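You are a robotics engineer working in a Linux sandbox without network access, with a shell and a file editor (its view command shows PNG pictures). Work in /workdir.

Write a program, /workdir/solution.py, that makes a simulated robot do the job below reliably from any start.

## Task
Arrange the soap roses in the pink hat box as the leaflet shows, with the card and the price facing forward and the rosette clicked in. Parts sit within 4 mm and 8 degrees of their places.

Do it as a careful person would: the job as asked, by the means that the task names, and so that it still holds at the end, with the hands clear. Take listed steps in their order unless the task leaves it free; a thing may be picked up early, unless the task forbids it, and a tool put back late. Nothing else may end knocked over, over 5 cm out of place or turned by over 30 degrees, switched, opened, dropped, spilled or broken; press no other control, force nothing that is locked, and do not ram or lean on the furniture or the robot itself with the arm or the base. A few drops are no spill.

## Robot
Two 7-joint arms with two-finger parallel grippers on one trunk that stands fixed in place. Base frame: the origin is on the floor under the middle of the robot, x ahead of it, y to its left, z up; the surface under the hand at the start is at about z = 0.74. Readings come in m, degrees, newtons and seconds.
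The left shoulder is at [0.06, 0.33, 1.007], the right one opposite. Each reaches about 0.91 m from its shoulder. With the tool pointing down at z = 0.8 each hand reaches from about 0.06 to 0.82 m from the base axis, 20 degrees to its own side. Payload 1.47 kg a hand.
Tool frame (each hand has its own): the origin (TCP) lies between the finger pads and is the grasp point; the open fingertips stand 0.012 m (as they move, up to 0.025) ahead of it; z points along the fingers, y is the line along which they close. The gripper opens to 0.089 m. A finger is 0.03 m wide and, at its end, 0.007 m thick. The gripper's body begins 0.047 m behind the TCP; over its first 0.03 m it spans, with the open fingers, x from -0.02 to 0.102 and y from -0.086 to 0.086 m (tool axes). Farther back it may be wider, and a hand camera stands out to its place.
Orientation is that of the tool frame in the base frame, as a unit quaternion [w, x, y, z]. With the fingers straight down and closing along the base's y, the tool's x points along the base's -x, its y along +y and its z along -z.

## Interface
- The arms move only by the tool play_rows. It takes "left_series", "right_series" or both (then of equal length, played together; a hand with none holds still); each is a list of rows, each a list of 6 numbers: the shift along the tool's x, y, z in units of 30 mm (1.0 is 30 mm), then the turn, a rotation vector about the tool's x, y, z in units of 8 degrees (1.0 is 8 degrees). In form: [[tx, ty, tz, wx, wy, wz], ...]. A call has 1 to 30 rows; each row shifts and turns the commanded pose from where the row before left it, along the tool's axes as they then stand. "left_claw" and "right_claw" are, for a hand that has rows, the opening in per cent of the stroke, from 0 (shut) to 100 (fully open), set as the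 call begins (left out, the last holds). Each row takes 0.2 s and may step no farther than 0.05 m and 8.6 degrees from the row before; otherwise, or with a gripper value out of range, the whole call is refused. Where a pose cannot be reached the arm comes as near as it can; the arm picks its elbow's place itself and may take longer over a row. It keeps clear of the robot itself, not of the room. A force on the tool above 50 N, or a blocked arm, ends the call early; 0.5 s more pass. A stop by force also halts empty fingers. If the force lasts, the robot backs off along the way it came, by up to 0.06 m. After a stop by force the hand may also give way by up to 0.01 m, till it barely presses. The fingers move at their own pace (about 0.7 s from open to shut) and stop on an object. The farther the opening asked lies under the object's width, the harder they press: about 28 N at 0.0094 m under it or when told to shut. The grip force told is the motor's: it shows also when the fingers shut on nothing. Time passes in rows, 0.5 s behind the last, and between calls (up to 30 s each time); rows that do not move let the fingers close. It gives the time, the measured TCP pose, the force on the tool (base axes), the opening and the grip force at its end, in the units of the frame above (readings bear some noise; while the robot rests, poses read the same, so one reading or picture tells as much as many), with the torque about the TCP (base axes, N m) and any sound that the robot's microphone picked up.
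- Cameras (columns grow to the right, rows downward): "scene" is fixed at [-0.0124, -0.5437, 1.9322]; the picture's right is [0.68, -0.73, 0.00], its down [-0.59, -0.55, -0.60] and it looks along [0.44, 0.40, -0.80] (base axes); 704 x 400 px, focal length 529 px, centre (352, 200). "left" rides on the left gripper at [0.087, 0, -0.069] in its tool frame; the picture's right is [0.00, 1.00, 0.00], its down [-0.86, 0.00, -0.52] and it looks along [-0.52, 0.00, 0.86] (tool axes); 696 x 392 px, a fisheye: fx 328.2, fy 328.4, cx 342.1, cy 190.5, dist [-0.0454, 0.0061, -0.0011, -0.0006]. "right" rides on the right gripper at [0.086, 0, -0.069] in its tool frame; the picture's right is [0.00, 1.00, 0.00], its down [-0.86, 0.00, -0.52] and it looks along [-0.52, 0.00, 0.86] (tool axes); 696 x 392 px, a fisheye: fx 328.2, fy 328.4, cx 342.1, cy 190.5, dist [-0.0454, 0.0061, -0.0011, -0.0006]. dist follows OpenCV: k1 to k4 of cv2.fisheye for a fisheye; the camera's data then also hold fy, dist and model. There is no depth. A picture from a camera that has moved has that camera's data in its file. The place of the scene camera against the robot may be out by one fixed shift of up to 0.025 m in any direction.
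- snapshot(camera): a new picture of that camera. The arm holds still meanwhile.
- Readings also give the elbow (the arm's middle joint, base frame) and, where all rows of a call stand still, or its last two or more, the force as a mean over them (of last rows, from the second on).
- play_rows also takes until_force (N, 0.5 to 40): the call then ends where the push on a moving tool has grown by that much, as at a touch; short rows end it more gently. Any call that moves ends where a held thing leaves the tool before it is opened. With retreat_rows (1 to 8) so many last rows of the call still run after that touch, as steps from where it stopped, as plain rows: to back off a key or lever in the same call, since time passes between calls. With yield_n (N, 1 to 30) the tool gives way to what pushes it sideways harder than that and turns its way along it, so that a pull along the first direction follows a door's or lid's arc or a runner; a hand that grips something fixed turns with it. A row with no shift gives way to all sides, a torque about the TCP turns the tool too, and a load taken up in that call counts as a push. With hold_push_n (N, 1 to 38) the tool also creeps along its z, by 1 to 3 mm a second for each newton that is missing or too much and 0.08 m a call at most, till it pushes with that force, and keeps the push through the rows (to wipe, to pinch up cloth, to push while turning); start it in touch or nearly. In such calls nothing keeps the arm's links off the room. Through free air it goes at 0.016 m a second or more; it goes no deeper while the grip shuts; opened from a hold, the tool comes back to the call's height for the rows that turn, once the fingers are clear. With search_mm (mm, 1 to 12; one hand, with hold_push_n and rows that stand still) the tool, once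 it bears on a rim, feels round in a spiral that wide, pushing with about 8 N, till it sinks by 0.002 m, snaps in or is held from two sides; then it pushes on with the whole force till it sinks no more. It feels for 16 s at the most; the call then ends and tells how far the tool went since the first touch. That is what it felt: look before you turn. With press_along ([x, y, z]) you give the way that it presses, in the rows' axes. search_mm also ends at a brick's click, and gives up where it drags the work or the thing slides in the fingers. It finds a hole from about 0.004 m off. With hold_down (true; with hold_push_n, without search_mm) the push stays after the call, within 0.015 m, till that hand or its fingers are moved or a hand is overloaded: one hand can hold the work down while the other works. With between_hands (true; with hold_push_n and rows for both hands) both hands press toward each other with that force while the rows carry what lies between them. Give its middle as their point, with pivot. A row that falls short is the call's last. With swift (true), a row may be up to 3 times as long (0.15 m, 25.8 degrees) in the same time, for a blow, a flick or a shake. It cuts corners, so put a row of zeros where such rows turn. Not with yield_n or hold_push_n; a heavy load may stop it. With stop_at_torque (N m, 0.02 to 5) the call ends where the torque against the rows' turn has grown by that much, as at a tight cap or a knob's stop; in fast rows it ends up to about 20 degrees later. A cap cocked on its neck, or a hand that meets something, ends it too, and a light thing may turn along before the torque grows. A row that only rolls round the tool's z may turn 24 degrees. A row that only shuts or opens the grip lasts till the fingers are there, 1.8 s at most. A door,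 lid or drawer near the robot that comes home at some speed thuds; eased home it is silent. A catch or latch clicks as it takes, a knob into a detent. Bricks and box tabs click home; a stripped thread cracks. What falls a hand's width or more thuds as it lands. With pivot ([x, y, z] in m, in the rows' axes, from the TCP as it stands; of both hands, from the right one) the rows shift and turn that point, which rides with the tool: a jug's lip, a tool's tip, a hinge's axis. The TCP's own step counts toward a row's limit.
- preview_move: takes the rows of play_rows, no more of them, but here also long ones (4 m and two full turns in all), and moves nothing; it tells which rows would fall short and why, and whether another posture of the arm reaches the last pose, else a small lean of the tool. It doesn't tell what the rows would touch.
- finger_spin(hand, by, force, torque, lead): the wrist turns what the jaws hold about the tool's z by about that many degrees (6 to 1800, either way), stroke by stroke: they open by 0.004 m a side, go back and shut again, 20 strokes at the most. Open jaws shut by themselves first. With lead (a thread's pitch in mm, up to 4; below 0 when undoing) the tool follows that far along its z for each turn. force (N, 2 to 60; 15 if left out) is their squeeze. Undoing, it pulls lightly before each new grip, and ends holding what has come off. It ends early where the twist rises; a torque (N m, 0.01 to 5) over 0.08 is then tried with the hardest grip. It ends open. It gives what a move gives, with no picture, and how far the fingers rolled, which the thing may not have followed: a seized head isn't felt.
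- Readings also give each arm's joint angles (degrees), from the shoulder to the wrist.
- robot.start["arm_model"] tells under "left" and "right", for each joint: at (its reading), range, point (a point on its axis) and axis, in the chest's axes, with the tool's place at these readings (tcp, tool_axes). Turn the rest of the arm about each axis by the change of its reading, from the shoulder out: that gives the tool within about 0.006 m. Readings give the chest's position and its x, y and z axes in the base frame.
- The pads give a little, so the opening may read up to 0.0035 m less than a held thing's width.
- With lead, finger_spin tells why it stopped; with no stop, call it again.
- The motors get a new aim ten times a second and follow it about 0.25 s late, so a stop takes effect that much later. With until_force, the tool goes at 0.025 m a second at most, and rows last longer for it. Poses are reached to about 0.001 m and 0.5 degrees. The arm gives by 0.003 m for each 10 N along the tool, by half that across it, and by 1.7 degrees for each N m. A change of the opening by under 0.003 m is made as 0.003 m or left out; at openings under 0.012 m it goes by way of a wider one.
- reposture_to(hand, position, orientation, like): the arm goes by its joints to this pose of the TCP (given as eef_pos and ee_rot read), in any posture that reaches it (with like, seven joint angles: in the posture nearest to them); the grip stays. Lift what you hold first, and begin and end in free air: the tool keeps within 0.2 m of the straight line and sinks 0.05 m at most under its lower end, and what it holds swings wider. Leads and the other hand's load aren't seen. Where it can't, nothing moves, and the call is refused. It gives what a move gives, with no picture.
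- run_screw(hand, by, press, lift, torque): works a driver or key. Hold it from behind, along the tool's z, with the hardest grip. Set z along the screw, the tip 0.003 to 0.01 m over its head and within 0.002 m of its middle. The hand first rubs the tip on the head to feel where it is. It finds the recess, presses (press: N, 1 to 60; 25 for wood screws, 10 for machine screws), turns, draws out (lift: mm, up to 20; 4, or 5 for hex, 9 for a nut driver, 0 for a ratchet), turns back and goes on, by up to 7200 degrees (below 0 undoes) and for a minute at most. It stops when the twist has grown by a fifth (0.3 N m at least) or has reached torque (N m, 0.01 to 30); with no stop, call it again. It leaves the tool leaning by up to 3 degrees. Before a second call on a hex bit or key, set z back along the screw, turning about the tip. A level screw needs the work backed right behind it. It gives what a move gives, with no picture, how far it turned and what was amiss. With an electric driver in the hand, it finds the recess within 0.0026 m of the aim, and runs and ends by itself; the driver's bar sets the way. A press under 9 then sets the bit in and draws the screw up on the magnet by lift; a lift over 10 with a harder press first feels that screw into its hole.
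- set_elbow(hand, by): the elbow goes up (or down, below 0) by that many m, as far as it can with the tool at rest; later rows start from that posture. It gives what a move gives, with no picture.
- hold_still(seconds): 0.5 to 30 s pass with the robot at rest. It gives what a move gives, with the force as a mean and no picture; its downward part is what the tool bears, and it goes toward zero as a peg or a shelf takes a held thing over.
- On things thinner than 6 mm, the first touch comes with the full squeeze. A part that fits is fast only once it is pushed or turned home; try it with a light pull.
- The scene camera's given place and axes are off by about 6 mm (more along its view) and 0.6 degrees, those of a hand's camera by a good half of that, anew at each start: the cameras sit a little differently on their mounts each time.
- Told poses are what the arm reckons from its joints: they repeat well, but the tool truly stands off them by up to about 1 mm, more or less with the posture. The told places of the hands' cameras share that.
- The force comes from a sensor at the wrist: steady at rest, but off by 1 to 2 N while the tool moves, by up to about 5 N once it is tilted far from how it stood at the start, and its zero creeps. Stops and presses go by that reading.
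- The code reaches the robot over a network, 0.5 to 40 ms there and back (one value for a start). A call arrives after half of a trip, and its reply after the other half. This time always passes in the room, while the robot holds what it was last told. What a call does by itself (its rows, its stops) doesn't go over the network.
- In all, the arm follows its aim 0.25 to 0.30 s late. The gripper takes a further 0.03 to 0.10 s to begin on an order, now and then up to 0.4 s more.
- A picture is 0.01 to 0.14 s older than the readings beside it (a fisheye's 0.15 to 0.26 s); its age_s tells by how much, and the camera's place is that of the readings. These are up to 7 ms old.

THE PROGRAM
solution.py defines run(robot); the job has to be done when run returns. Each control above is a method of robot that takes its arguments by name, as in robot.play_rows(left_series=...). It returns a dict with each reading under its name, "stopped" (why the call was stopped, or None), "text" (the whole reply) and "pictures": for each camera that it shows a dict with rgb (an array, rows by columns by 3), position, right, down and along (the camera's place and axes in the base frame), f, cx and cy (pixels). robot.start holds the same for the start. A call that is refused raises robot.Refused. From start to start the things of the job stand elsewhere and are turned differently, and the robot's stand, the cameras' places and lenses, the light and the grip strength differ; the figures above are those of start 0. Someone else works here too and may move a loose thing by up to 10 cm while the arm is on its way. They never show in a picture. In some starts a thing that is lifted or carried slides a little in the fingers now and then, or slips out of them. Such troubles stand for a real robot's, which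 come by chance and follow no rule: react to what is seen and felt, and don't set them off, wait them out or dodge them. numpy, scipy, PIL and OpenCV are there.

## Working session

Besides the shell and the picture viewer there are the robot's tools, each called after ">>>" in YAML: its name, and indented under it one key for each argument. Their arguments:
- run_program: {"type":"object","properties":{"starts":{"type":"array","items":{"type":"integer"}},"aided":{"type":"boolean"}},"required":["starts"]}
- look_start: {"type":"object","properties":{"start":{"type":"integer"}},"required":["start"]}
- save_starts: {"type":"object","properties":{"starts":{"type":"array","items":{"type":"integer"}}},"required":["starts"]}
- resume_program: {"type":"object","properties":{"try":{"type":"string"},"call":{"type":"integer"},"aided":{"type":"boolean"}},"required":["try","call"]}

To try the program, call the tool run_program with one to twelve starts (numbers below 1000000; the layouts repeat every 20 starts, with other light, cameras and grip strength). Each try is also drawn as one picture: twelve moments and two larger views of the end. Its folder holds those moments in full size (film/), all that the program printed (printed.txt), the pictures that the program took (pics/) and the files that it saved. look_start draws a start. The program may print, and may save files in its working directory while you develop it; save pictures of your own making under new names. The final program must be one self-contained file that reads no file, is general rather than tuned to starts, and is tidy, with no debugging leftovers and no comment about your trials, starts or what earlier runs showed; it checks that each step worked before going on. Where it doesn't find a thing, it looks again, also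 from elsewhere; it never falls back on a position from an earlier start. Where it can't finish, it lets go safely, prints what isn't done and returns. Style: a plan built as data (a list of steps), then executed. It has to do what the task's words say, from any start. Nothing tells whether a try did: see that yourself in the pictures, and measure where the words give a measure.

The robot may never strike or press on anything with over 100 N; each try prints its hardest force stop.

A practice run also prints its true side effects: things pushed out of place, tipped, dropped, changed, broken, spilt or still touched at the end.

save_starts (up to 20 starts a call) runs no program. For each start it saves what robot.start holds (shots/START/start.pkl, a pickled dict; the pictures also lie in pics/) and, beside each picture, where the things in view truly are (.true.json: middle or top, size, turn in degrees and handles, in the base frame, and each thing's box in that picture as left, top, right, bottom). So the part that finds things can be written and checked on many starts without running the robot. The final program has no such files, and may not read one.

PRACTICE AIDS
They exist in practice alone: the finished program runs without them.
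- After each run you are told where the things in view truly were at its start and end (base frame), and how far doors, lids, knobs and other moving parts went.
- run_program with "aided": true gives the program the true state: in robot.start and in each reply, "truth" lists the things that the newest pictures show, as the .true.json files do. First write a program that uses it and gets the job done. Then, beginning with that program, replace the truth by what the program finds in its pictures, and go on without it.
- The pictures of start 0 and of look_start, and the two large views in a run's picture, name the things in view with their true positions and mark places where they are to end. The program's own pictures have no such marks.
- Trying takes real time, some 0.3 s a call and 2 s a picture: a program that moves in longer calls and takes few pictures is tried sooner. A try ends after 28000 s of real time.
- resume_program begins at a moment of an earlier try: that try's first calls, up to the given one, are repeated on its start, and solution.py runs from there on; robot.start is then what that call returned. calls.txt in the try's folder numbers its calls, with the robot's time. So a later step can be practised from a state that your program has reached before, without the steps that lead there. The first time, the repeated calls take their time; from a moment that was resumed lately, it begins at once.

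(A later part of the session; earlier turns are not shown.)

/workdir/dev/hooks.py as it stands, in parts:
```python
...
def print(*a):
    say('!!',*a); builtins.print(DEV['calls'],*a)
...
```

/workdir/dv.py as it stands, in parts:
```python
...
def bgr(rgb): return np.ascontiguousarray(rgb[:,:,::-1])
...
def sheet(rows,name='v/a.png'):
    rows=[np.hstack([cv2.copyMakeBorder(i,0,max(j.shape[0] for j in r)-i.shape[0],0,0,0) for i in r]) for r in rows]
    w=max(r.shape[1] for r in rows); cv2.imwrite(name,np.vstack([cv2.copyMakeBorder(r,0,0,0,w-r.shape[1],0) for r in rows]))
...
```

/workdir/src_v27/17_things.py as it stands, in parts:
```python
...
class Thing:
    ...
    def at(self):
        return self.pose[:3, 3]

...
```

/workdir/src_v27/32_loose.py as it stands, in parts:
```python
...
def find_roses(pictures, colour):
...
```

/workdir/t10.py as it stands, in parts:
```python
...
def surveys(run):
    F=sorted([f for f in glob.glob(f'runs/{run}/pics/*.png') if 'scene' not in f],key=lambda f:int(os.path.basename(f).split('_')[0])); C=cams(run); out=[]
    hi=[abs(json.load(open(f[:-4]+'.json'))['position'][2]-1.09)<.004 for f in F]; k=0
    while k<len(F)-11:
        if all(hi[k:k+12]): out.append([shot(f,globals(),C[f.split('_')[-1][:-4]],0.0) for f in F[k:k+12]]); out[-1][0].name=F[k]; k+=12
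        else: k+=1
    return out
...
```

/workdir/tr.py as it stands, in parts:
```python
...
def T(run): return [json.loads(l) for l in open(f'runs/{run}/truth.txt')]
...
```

View /workdir/v/a.png

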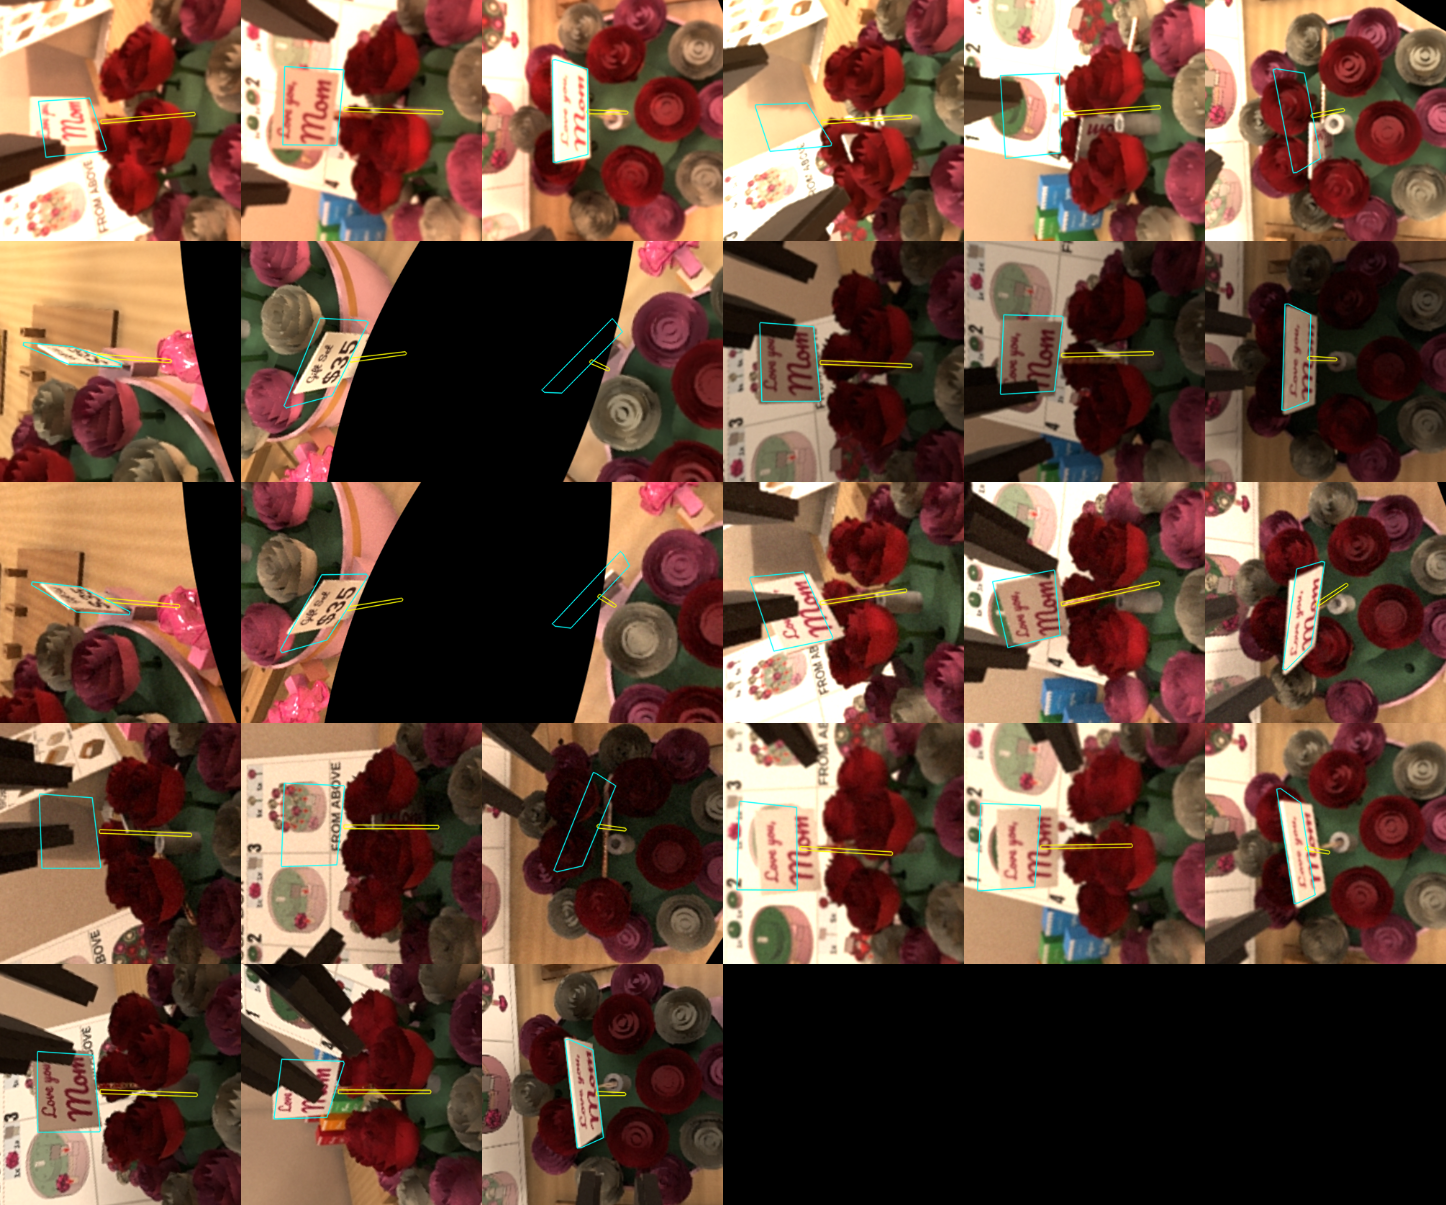

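```bash
cd /workdir; grep "!!" runs/026_start77/log.txt | cut -c1-130; echo; grep -E "!!|TRACK" runs/026_start79/log.txt | cut -c1-130 | head -50; cat t10.py; cat tr.py
```

```text
[340 468s 734r] !! pink rose in outer hole 5: the right hand has no room to look
[487 680s 1027r] !! pink rose in outer hole 3: the pink rose slipped out of the fingers
[541 753s 1132r] !! cream rose in outer hole 10: the cream rose slipped out of the fingers
[768 1096s 1600r] !! cream rose in outer hole 10: it is not in sight
[809 1139s 1671r] !! cream rose in outer hole 10: it is not in sight
[847 1187s 1752r] !! cream rose in outer hole 10: it is not in sight
[885 1238s 1834r] !! cream rose in outer hole 10: it is not in sight
[923 1289s 1911r] !! cream rose in outer hole 10: it is not in sight
[1149 1631s 2358r] !! red rose in inner hole 1: the red rose slipped out of the fingers
[1291 1830s 2614r] !! not done: cream rose in outer hole 10
[1291 1830s 2614r] !! end: sim 1830 s, real 2614 s, of it robot 2350 s

[219 298s 457r] !! price in its pocket: the price slipped out of the fingers
[258 336s 521r]   TRACK True [0.6249 0.0504 0.809 ] 177.9
[258 336s 535r] !! price in its pocket: it is not in sight
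[296 389s 609r]   TRACK True [0.6248 0.0501 0.8089] 177.9
[296 389s 623r] !! price in its pocket: it is not in sight
[334 443s 673r]   TRACK True [0.6248 0.0503 0.8088] 177.9
[334 443s 687r] !! price in its pocket: it is not in sight
[372 497s 761r]   TRACK True [0.6249 0.0502 0.8092] 177.8
[372 497s 775r] !! price in its pocket: it is not in sight
[410 548s 842r]   TRACK True [0.6247 0.0501 0.8087] 177.9
[410 548s 855r] !! price in its pocket: it is not in sight
[448 601s 916r]   TRACK True [0.6249 0.0501 0.809 ] 177.9
[1023 1502s 2079r]   TRACK False [0.6251 0.0525 0.8098] 177.7
[1029 1510s 2089r]   TRACK False [0.6251 0.0525 0.8098] 177.7
[1029 1510s 2089r] !! red rose in inner hole 3: the box is not in sight
[1035 1518s 2100r]   TRACK False [0.6251 0.0525 0.8098] 177.7
[1041 1525s 2109r]   TRACK False [0.6251 0.0525 0.8098] 177.7
[1041 1525s 2109r] !! red rose in inner hole 5: the box is not in sight
[1088 1581s 2158r]   TRACK False [0.6251 0.0525 0.8098] 177.7
[1143 1668s 2255r]   TRACK False [0.6251 0.0525 0.8098] 177.7
[1149 1674s 2265r]   TRACK False [0.6251 0.0525 0.8098] 177.7
[1149 1674s 2265r] !! red rose in inner hole 2: the box is not in sight
[1155 1681s 2275r]   TRACK False [0.6251 0.0525 0.8098] 177.7
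[1161 1687s 2284r]   TRACK False [0.6251 0.0525 0.8098] 177.7
[1161 1687s 2284r] !! red rose in inner hole 1: the box is not in sight
[1208 1744s 2348r]   TRACK False [0.6251 0.0525 0.8098] 177.7
[1266 1836s 2446r]   TRACK False [0.6251 0.0525 0.8098] 177.7
[1272 1843s 2454r]   TRACK False [0.6251 0.0525 0.8098] 177.7
[1272 1843s 2454r] !! red rose in inner hole 3: the box is not in sight
[1278 1850s 2463r]   TRACK False [0.6251 0.0525 0.8098] 177.7
[1284 1858s 2472r]   TRACK False [0.6251 0.0525 0.8098] 177.7
[1284 1858s 2472r] !! red rose in inner hole 5: the box is not in sight
[1332 1912s 2525r]   TRACK True [0.7437 0.1453 0.8101] 177.6
[1347 1940s 2554r] !! red rose in inner hole 2: the red rose lay badly and was moved to a free spot
[1388 1984s 2597r]   TRACK True [0.7432 0.1451 0.81  ] 177.6
[1406 2017s 2632r] !! red rose in inner hole 1: the red rose lay badly and was moved to a free spot
[1444 2055s 2674r]   TRACK True [0.7433 0.1455 0.81  ] 177.6
[1463 2090s 2709r] !! red rose in inner hole 3: the red rose lay badly and was moved to a free spot
[1504 2132s 2751r]   TRACK True [0.7435 0.1452 0.81  ] 177.6
[1520 2162s 2782r] !! red rose in inner hole 5: the red rose lay badly and was moved to a free spot
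[1561 2205s 2824r]   TRACK True [0.7437 0.1456 0.81  ] 177.6
[1578 2239s 2860r] !! red rose in inner hole 2: the red rose lay badly and was moved to a free spot
[1617 2276s 2898r]   TRACK True [0.743  0.1459 0.81  ] 177.6
[1629 2296s 2920r] !! red rose in inner hole 1: the red rose slipped out of the fingers
[1668 2336s 2958r]   TRACK True [0.7432 0.1454 0.81  ] 177.6
[1685 2367s 2990r] !! red rose in inner hole 3: the red rose lay badly and was moved to a free spot
[1725 2409s 3030r]   TRACK False [0.7432 0.1454 0.81  ] 177.6
[1740 2436s 3059r] !! red rose in inner hole 5: the red rose lay badly and was moved to a free spot
[1779 2476s 3099r]   TRACK True [0.7432 0.1458 0.81  ] 177.6
[1833 2562s 3188r]   TRACK False [0.7432 0.1458 0.81  ] 177.6
from dv import *
import sys,json,re
from tr import T
exec(src())
def cams(run):
    C={}
    for f in sorted(glob.glob(f'runs/{run}/fit_*.pkl'))[:12]:
        for p in kept(f,globals())[0]:
            C[tuple(p.camera.offset[:3,3].round(6))]=p
    out={}
    for p in C.values():
        for h in ('left','right'):
            d=json.load(open(f'runs/{run}/pics/000_{h}.json'))
            if np.allclose(p.centre,[d['cx'],d['cy']],atol=.01) and np.allclose(p.focal[0],d['f'],atol=.01): out[h]=p.camera
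    return out
def surveys(run):
    F=sorted([f for f in glob.glob(f'runs/{run}/pics/*.png') if 'scene' not in f],key=lambda f:int(os.path.basename(f).split('_')[0])); C=cams(run); out=[]
    hi=[abs(json.load(open(f[:-4]+'.json'))['position'][2]-1.09)<.004 for f in F]; k=0
    while k<len(F)-11:
        if all(hi[k:k+12]): out.append([shot(f,globals(),C[f.split('_')[-1][:-4]],0.0) for f in F[k:k+12]]); out[-1][0].name=F[k]; k+=12
        else: k+=1
    return out
if __name__=='__main__':
  for run in sys.argv[1:]:
    S=surveys(run); print(run,[os.path.basename(s[0].name) for s in S]); P=S[-1]; tr=T(run)
    print(' truth',{(t['name'][:4],tuple(t['centre']),t['yaw'],t['tilt']) for c,_,th in tr[-400:] for t in th if 'rose' in t['name'] and t['tilt']>20 and t['centre'][2]<.8 and not any(norm(np.array(t['centre'])-u['centre'])<.003 for u in tr[30][2])})
    for c in ('cream','pink','red'): print([(c,t.at.round(3),round(azimuth(t.pose[:3,2])-90),round(angle(t.pose[:3,2],-Z)),round(float(t.score),2)) for t in find_roses(P,c) if t.score>.3 and not t.upright])
import json,sys,glob,collections,numpy as np
def T(run): return [json.loads(l) for l in open(f'runs/{run}/truth.txt')]
if __name__=='__main__':
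    for f in sorted(glob.glob('runs/02[01]_*')):
        L=T(f[5:]); h=collections.defaultdict(list)
        for n,t,tr in L:
            for k in tr:
                if 'rose' in k['name'] and k.get('tilt',0)<20 and k['centre'][2]<.87:
                    key=(round(k['centre'][2],3),); h[key].append((k.get('tilt',0),round(k['centre'][0],2),round(k['centre'][1],2)))
        print(f[5:],{k[0]:dict(collections.Counter(x[0] for x in set(v))) for k,v in sorted(h.items()) if len(v)>8})
```

```bash
cd /workdir; cat > t19.py <<'E'
from t10 import *
for run in ('026_start77','026_start79'):
    S=surveys(run); tr=T(run)
    print(run,[os.path.basename(s[0].name) for s in S])
    print([(t['name'][:5],t['centre'],t['yaw'],t['tilt']) for t in tr[-1][2] if 'box' in t['name'] or t['tilt']>15])
S=surveys('026_start77'); P=S[-1]
print([(t.at.round(3),round(float(t.score),2),bool(t.upright)) for t in find_roses(P,'cream')])
S2=surveys('026_start79')
sheet([[bgr(P[k].rgb)[:,100:600] for k in (3,4,5)],[bgr(P[k].rgb)[:,100:600] for k in (9,10,11)],[bgr(S2[-1][k].rgb)[:,100:600] for k in (3,4,9)]])
E
python t19.py
```

```text
026_start77 ['011_left.png', '528_right.png', '598_left.png', '833_left.png', '873_left.png', '912_left.png', '951_left.png', '989_left.png', '1219_left.png']
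[('pink ', [0.625, 0.028, 0.781], -103.0, 0), ('cream', [0.524, 0.033, 0.753], 23.0, 75)]
026_start79 ['011_left.png', '257_left.png', '298_left.png', '338_left.png', '378_left.png', '418_left.png', '457_left.png', '1116_left.png', '1238_left.png', '1363_left.png', '1420_left.png', '1478_left.png', '1537_left.png', '1595_left.png', '1652_left.png', '1704_left.png', '1761_left.png', '1815_left.png', '1936_left.png', '2000_left.png', '2060_left.png', '2177_left.png', '2290_left.png']
[('pink ', [0.604, 0.138, 0.781], -116.0, 0), ('red s', [0.255, 0.412, 0.776], 112.0, 131), ('red s', [0.369, -0.284, 0.753], -78.0, 75), ('red s', [0.373, -0.075, 0.781], -103.0, 180)]
[(array([ 0.891, -0.538,  0.751]), 0.0, False), (array([ 0.156, -0.374,  0.751]), 0.0, False), (array([ 0.812, -0.16 ,  0.757]), 0.0, False), (array([ 0.731, -0.538,  0.751]), 0.0, False), (array([ 0.807, -0.036,  0.765]), 0.0, False), (array([ 0.811, -0.139,  0.771]), 0.0, False), (array([0.785, 0.241, 0.751]), 0.0, False), (array([0.515, 0.036, 0.78 ]), 0.21, False), (array([0.807, 0.061, 0.763]), 0.0, False), (array([0.922, 0.432, 0.815]), 0.29, False), (array([0.19 , 0.393, 0.767]), 0.0, False), (array([0.2  , 0.224, 0.753]), 0.0, False), (array([ 0.197, -0.072,  0.753]), 0.0, False), (array([0.198, 0.096, 0.753]), 0.0, False), (array([0.173, 0.451, 0.751]), 0.0, False), (array([ 0.161, -0.153,  0.759]), 0.0, False), (array([ 0.165, -0.19 ,  0.751]), 0.0, False), (array([0.201, 0.195, 0.753]), 0.0, False), (array([0.168, 0.021, 0.751]), 0.0, False), (array([ 0.841, -0.566,  0.755]), 0.0, False), (array([0.165, 0.078, 0.751]), 0.0, False), (array([0.819, 0.024, 0.781]), 0.01, False), (array([ 0.147, -0.27 ,  0.75 ]), 0.0, False), (array([0.872, 0.096, 0.757]), 0.0, False), (array([0.173, 0.61 , 0.751]), 0.0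, False), (array([0.916, 0.216, 0.779]), 0.0, False), (array([0.799, 0.095, 0.76 ]), 0.0, False), (array([0.204, 0.111, 0.773]), 0.0, False), (array([0.169, 0.349, 0.751]), 0.0, False), (array([0.176, 0.509, 0.751]), 0.0, False), (array([ 0.837, -0.114,  0.822]), 0.0, False), (array([ 0.848, -0.167,  0.774]), 0.0, False), (array([0.167, 0.278, 0.751]), 0.0, False), (array([0.174, 0.55 , 0.751]), 0.0, False), (array([ 0.944, -0.091,  0.751]), 0.0, False), (array([0.904, 0.36 , 0.779]), 0.0, False), (array([0.584, 0.228, 0.771]), 0.09, False), (array([0.903, 0.17 , 0.768]), 0.0, False), (array([ 0.897, -0.059,  0.766]), 0.0, False), (array([ 0.939, -0.028,  0.796]), 0.0, False), (array([0.857, 0.152, 0.857]), 0.02, False), (array([ 0.94 , -0.187,  0.769]), 0.0, False), (array([0.841, 0.01 , 0.815]), 0.01, False), (array([0.841, 0.009, 0.816]), 0.01, False), (array([0.927, 0.658, 0.76 ]), 0.0, False), (array([0.862, 0.652, 0.753]), 0.0, False), (array([ 0.888, -0.538,  0.751]), 0.0, False), (array([ 0.814, -0.148,  0.758]), 0.0, False), (array([0.923, 0.432, 0.813]), 0.28, False), (array([ 0.799, -0.024,  0.786]), 0.0, False), (array([ 0.888, -0.596,  0.751]), 0.0, False), (array([0.942, 0.122, 0.832]), 0.0, False), (array([0.798, 0.205, 0.757]), 0.0, False), (array([0.203, 0.108, 0.773]), 0.0, False), (array([ 0.812, -0.046,  0.756]), 0.0, False), (array([0.175, 0.193, 0.757]), 0.0, False), (array([ 0.154, -0.397,  0.751]), 0.0, False), (array([0.207, 0.454, 0.753]), 0.0, False), (array([0.228, 0.206, 0.797]), 0.0, True), (array([0.211, 0.359, 0.776]), 0.0, True), (array([0.874, 0.21 , 0.844]), 0.0, False), (array([0.175, 0.023, 0.757]), 0.0, False), (array([0.818, 0.023, 0.783]), 0.01, False), (array([0.916, 0.216, 0.779]), 0.0, False), (array([0.199, 0.048, 0.753]), 0.0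, False), (array([ 0.869, -0.178,  0.779]), 0.0, False), (array([ 0.801, -0.543,  0.753]), 0.0, False), (array([0.199, 0.016, 0.753]), 0.0, False), (array([ 0.952, -0.183,  0.812]), 0.0, True), (array([0.916, 0.216, 0.779]), 0.0, False), (array([ 0.199, -0.053,  0.755]), 0.0, False), (array([0.172, 0.568, 0.759]), 0.0, False), (array([ 0.163, -0.248,  0.759]), 0.0, False), (array([ 0.199, -0.144,  0.753]), 0.0, False), (array([ 0.733, -0.592,  0.751]), 0.0, False), (array([ 0.199, -0.168,  0.753]), 0.0, False), (array([0.228, 0.313, 0.8  ]), 0.0, True), (array([ 0.842, -0.54 ,  0.751]), 0.0, False), (array([ 0.176, -0.334,  0.767]), 0.0, False), (array([ 0.185, -0.132,  0.76 ]), 0.0, False), (array([0.789, 0.117, 0.826]), 0.0, False), (array([0.873, 0.093, 0.759]), 0.0, False), (array([ 0.976, -0.053,  0.753]), 0.0, False), (array([ 0.191, -0.393,  0.755]), 0.0, False), (array([0.806, 0.062, 0.763]), 0.0, False), (array([0.842, 0.008, 0.815]), 0.01, False), (array([ 0.827, -0.156,  0.81 ]), 0.0, False), (array([0.856, 0.153, 0.857]), 0.02, False), (array([0.932, 0.05 , 0.796]), 0.08, False), (array([0.861, 0.153, 0.853]), 0.01, False), (array([0.429, 0.623, 0.755]), 0.0, False), (array([0.877, 0.21 , 0.839]), 0.0, False), (array([ 0.857, -0.044,  0.755]), 0.0, False), (array([0.906, 0.608, 0.789]), 0.0, True), (array([ 0.206, -0.372,  0.789]), 0.0, True), (array([ 0.878, -0.532,  0.789]), 0.24, True), (array([0.882, 0.392, 0.789]), 0.0, True), (array([0.91 , 0.252, 0.789]), 0.17, True), (array([ 0.878, -0.592,  0.789]), 0.03, True), (array([0.59 , 0.616, 0.789]), 0.0, True), (array([0.83 , 0.596, 0.789]), 0.0, True), (array([ 0.782, -0.124,  0.789]), 0.14, True), (array([0.946, 0.296, 0.789]), 0.13, True), (array([ 0.794, -0.164,  0.789]), 0.04, True), (array([ 0.786, -0.084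,  0.789]), 0.12, True), (array([ 0.922, -0.208,  0.789]), 0.05, True), (array([0.226, 0.152, 0.789]), 0.1, True), (array([0.786, 0.14 , 0.789]), 0.03, True), (array([ 0.75 , -0.54 ,  0.789]), 0.21, True), (array([0.946, 0.108, 0.789]), 0.01, True), (array([0.222, 0.196, 0.789]), 0.03, True), (array([ 0.222, -0.008,  0.789]), 0.02, True), (array([0.222, 0.016, 0.789]), 0.02, True), (array([0.226, 0.324, 0.789]), 0.1, True), (array([0.226, 0.46 , 0.789]), 0.1, True), (array([0.222, 0.064, 0.789]), 0.02, True), (array([0.226, 0.376, 0.789]), 0.1, True), (array([ 0.786, -0.048,  0.789]), 0.1, True), (array([ 0.794, -0.532,  0.789]), 0.16, True), (array([ 0.85 , -0.116,  0.789]), 0.0, True), (array([0.222, 0.24 , 0.789]), 0.02, True), (array([ 0.75 , -0.58 ,  0.789]), 0.03, True), (array([0.674, 0.084, 0.789]), 0.04, True), (array([ 0.922, -0.176,  0.789]), 0.0, True), (array([0.226, 0.424, 0.789]), 0.1, True), (array([0.234, 0.56 , 0.789]), 0.02, True), (array([0.946, 0.388, 0.789]), 0.0, True), (array([ 0.222, -0.052,  0.789]), 0.02, True), (array([0.862, 0.012, 0.789]), 0.0, True), (array([0.782, 0.192, 0.789]), 0.06, True), (array([ 0.946, -0.012,  0.789]), 0.0, True), (array([ 0.222, -0.236,  0.789]), 0.02, True), (array([ 0.774, -0.608,  0.789]), 0.02, True), (array([ 0.218, -0.2  ,  0.789]), 0.0, True), (array([0.858, 0.124, 0.789]), 0.0, True), (array([0.838, 0.152, 0.789]), 0.0, True), (array([0.81 , 0.204, 0.789]), 0.05, True), (array([ 0.222, -0.116,  0.789]), 0.02, True), (array([ 0.818, -0.04 ,  0.789]), 0.0, True), (array([0.778, 0.084, 0.789]), 0.13, True), (array([ 0.826, -0.068,  0.789]), 0.0, True), (array([ 0.89 , -0.196,  0.789]), 0.02, True), (array([ 0.222, -0.288,  0.789]), 0.02, True), (array([0.874, 0.212, 0.789]), 0.05, True), (array([ 0.918, -0.124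,  0.789]), 0.01, True), (array([0.81 , 0.088, 0.789]), 0.0, True), (array([ 0.822, -0.62 ,  0.789]), 0.03, True), (array([ 0.222, -0.328,  0.789]), 0.02, True), (array([0.65 , 0.616, 0.789]), 0.0, True), (array([0.586, 0.208, 0.789]), 0.16, True), (array([0.506, 0.612, 0.789]), 0.0, True), (array([0.882, 0.096, 0.789]), 0.0, True), (array([ 0.93 , -0.072,  0.789]), 0.03, True)]
```

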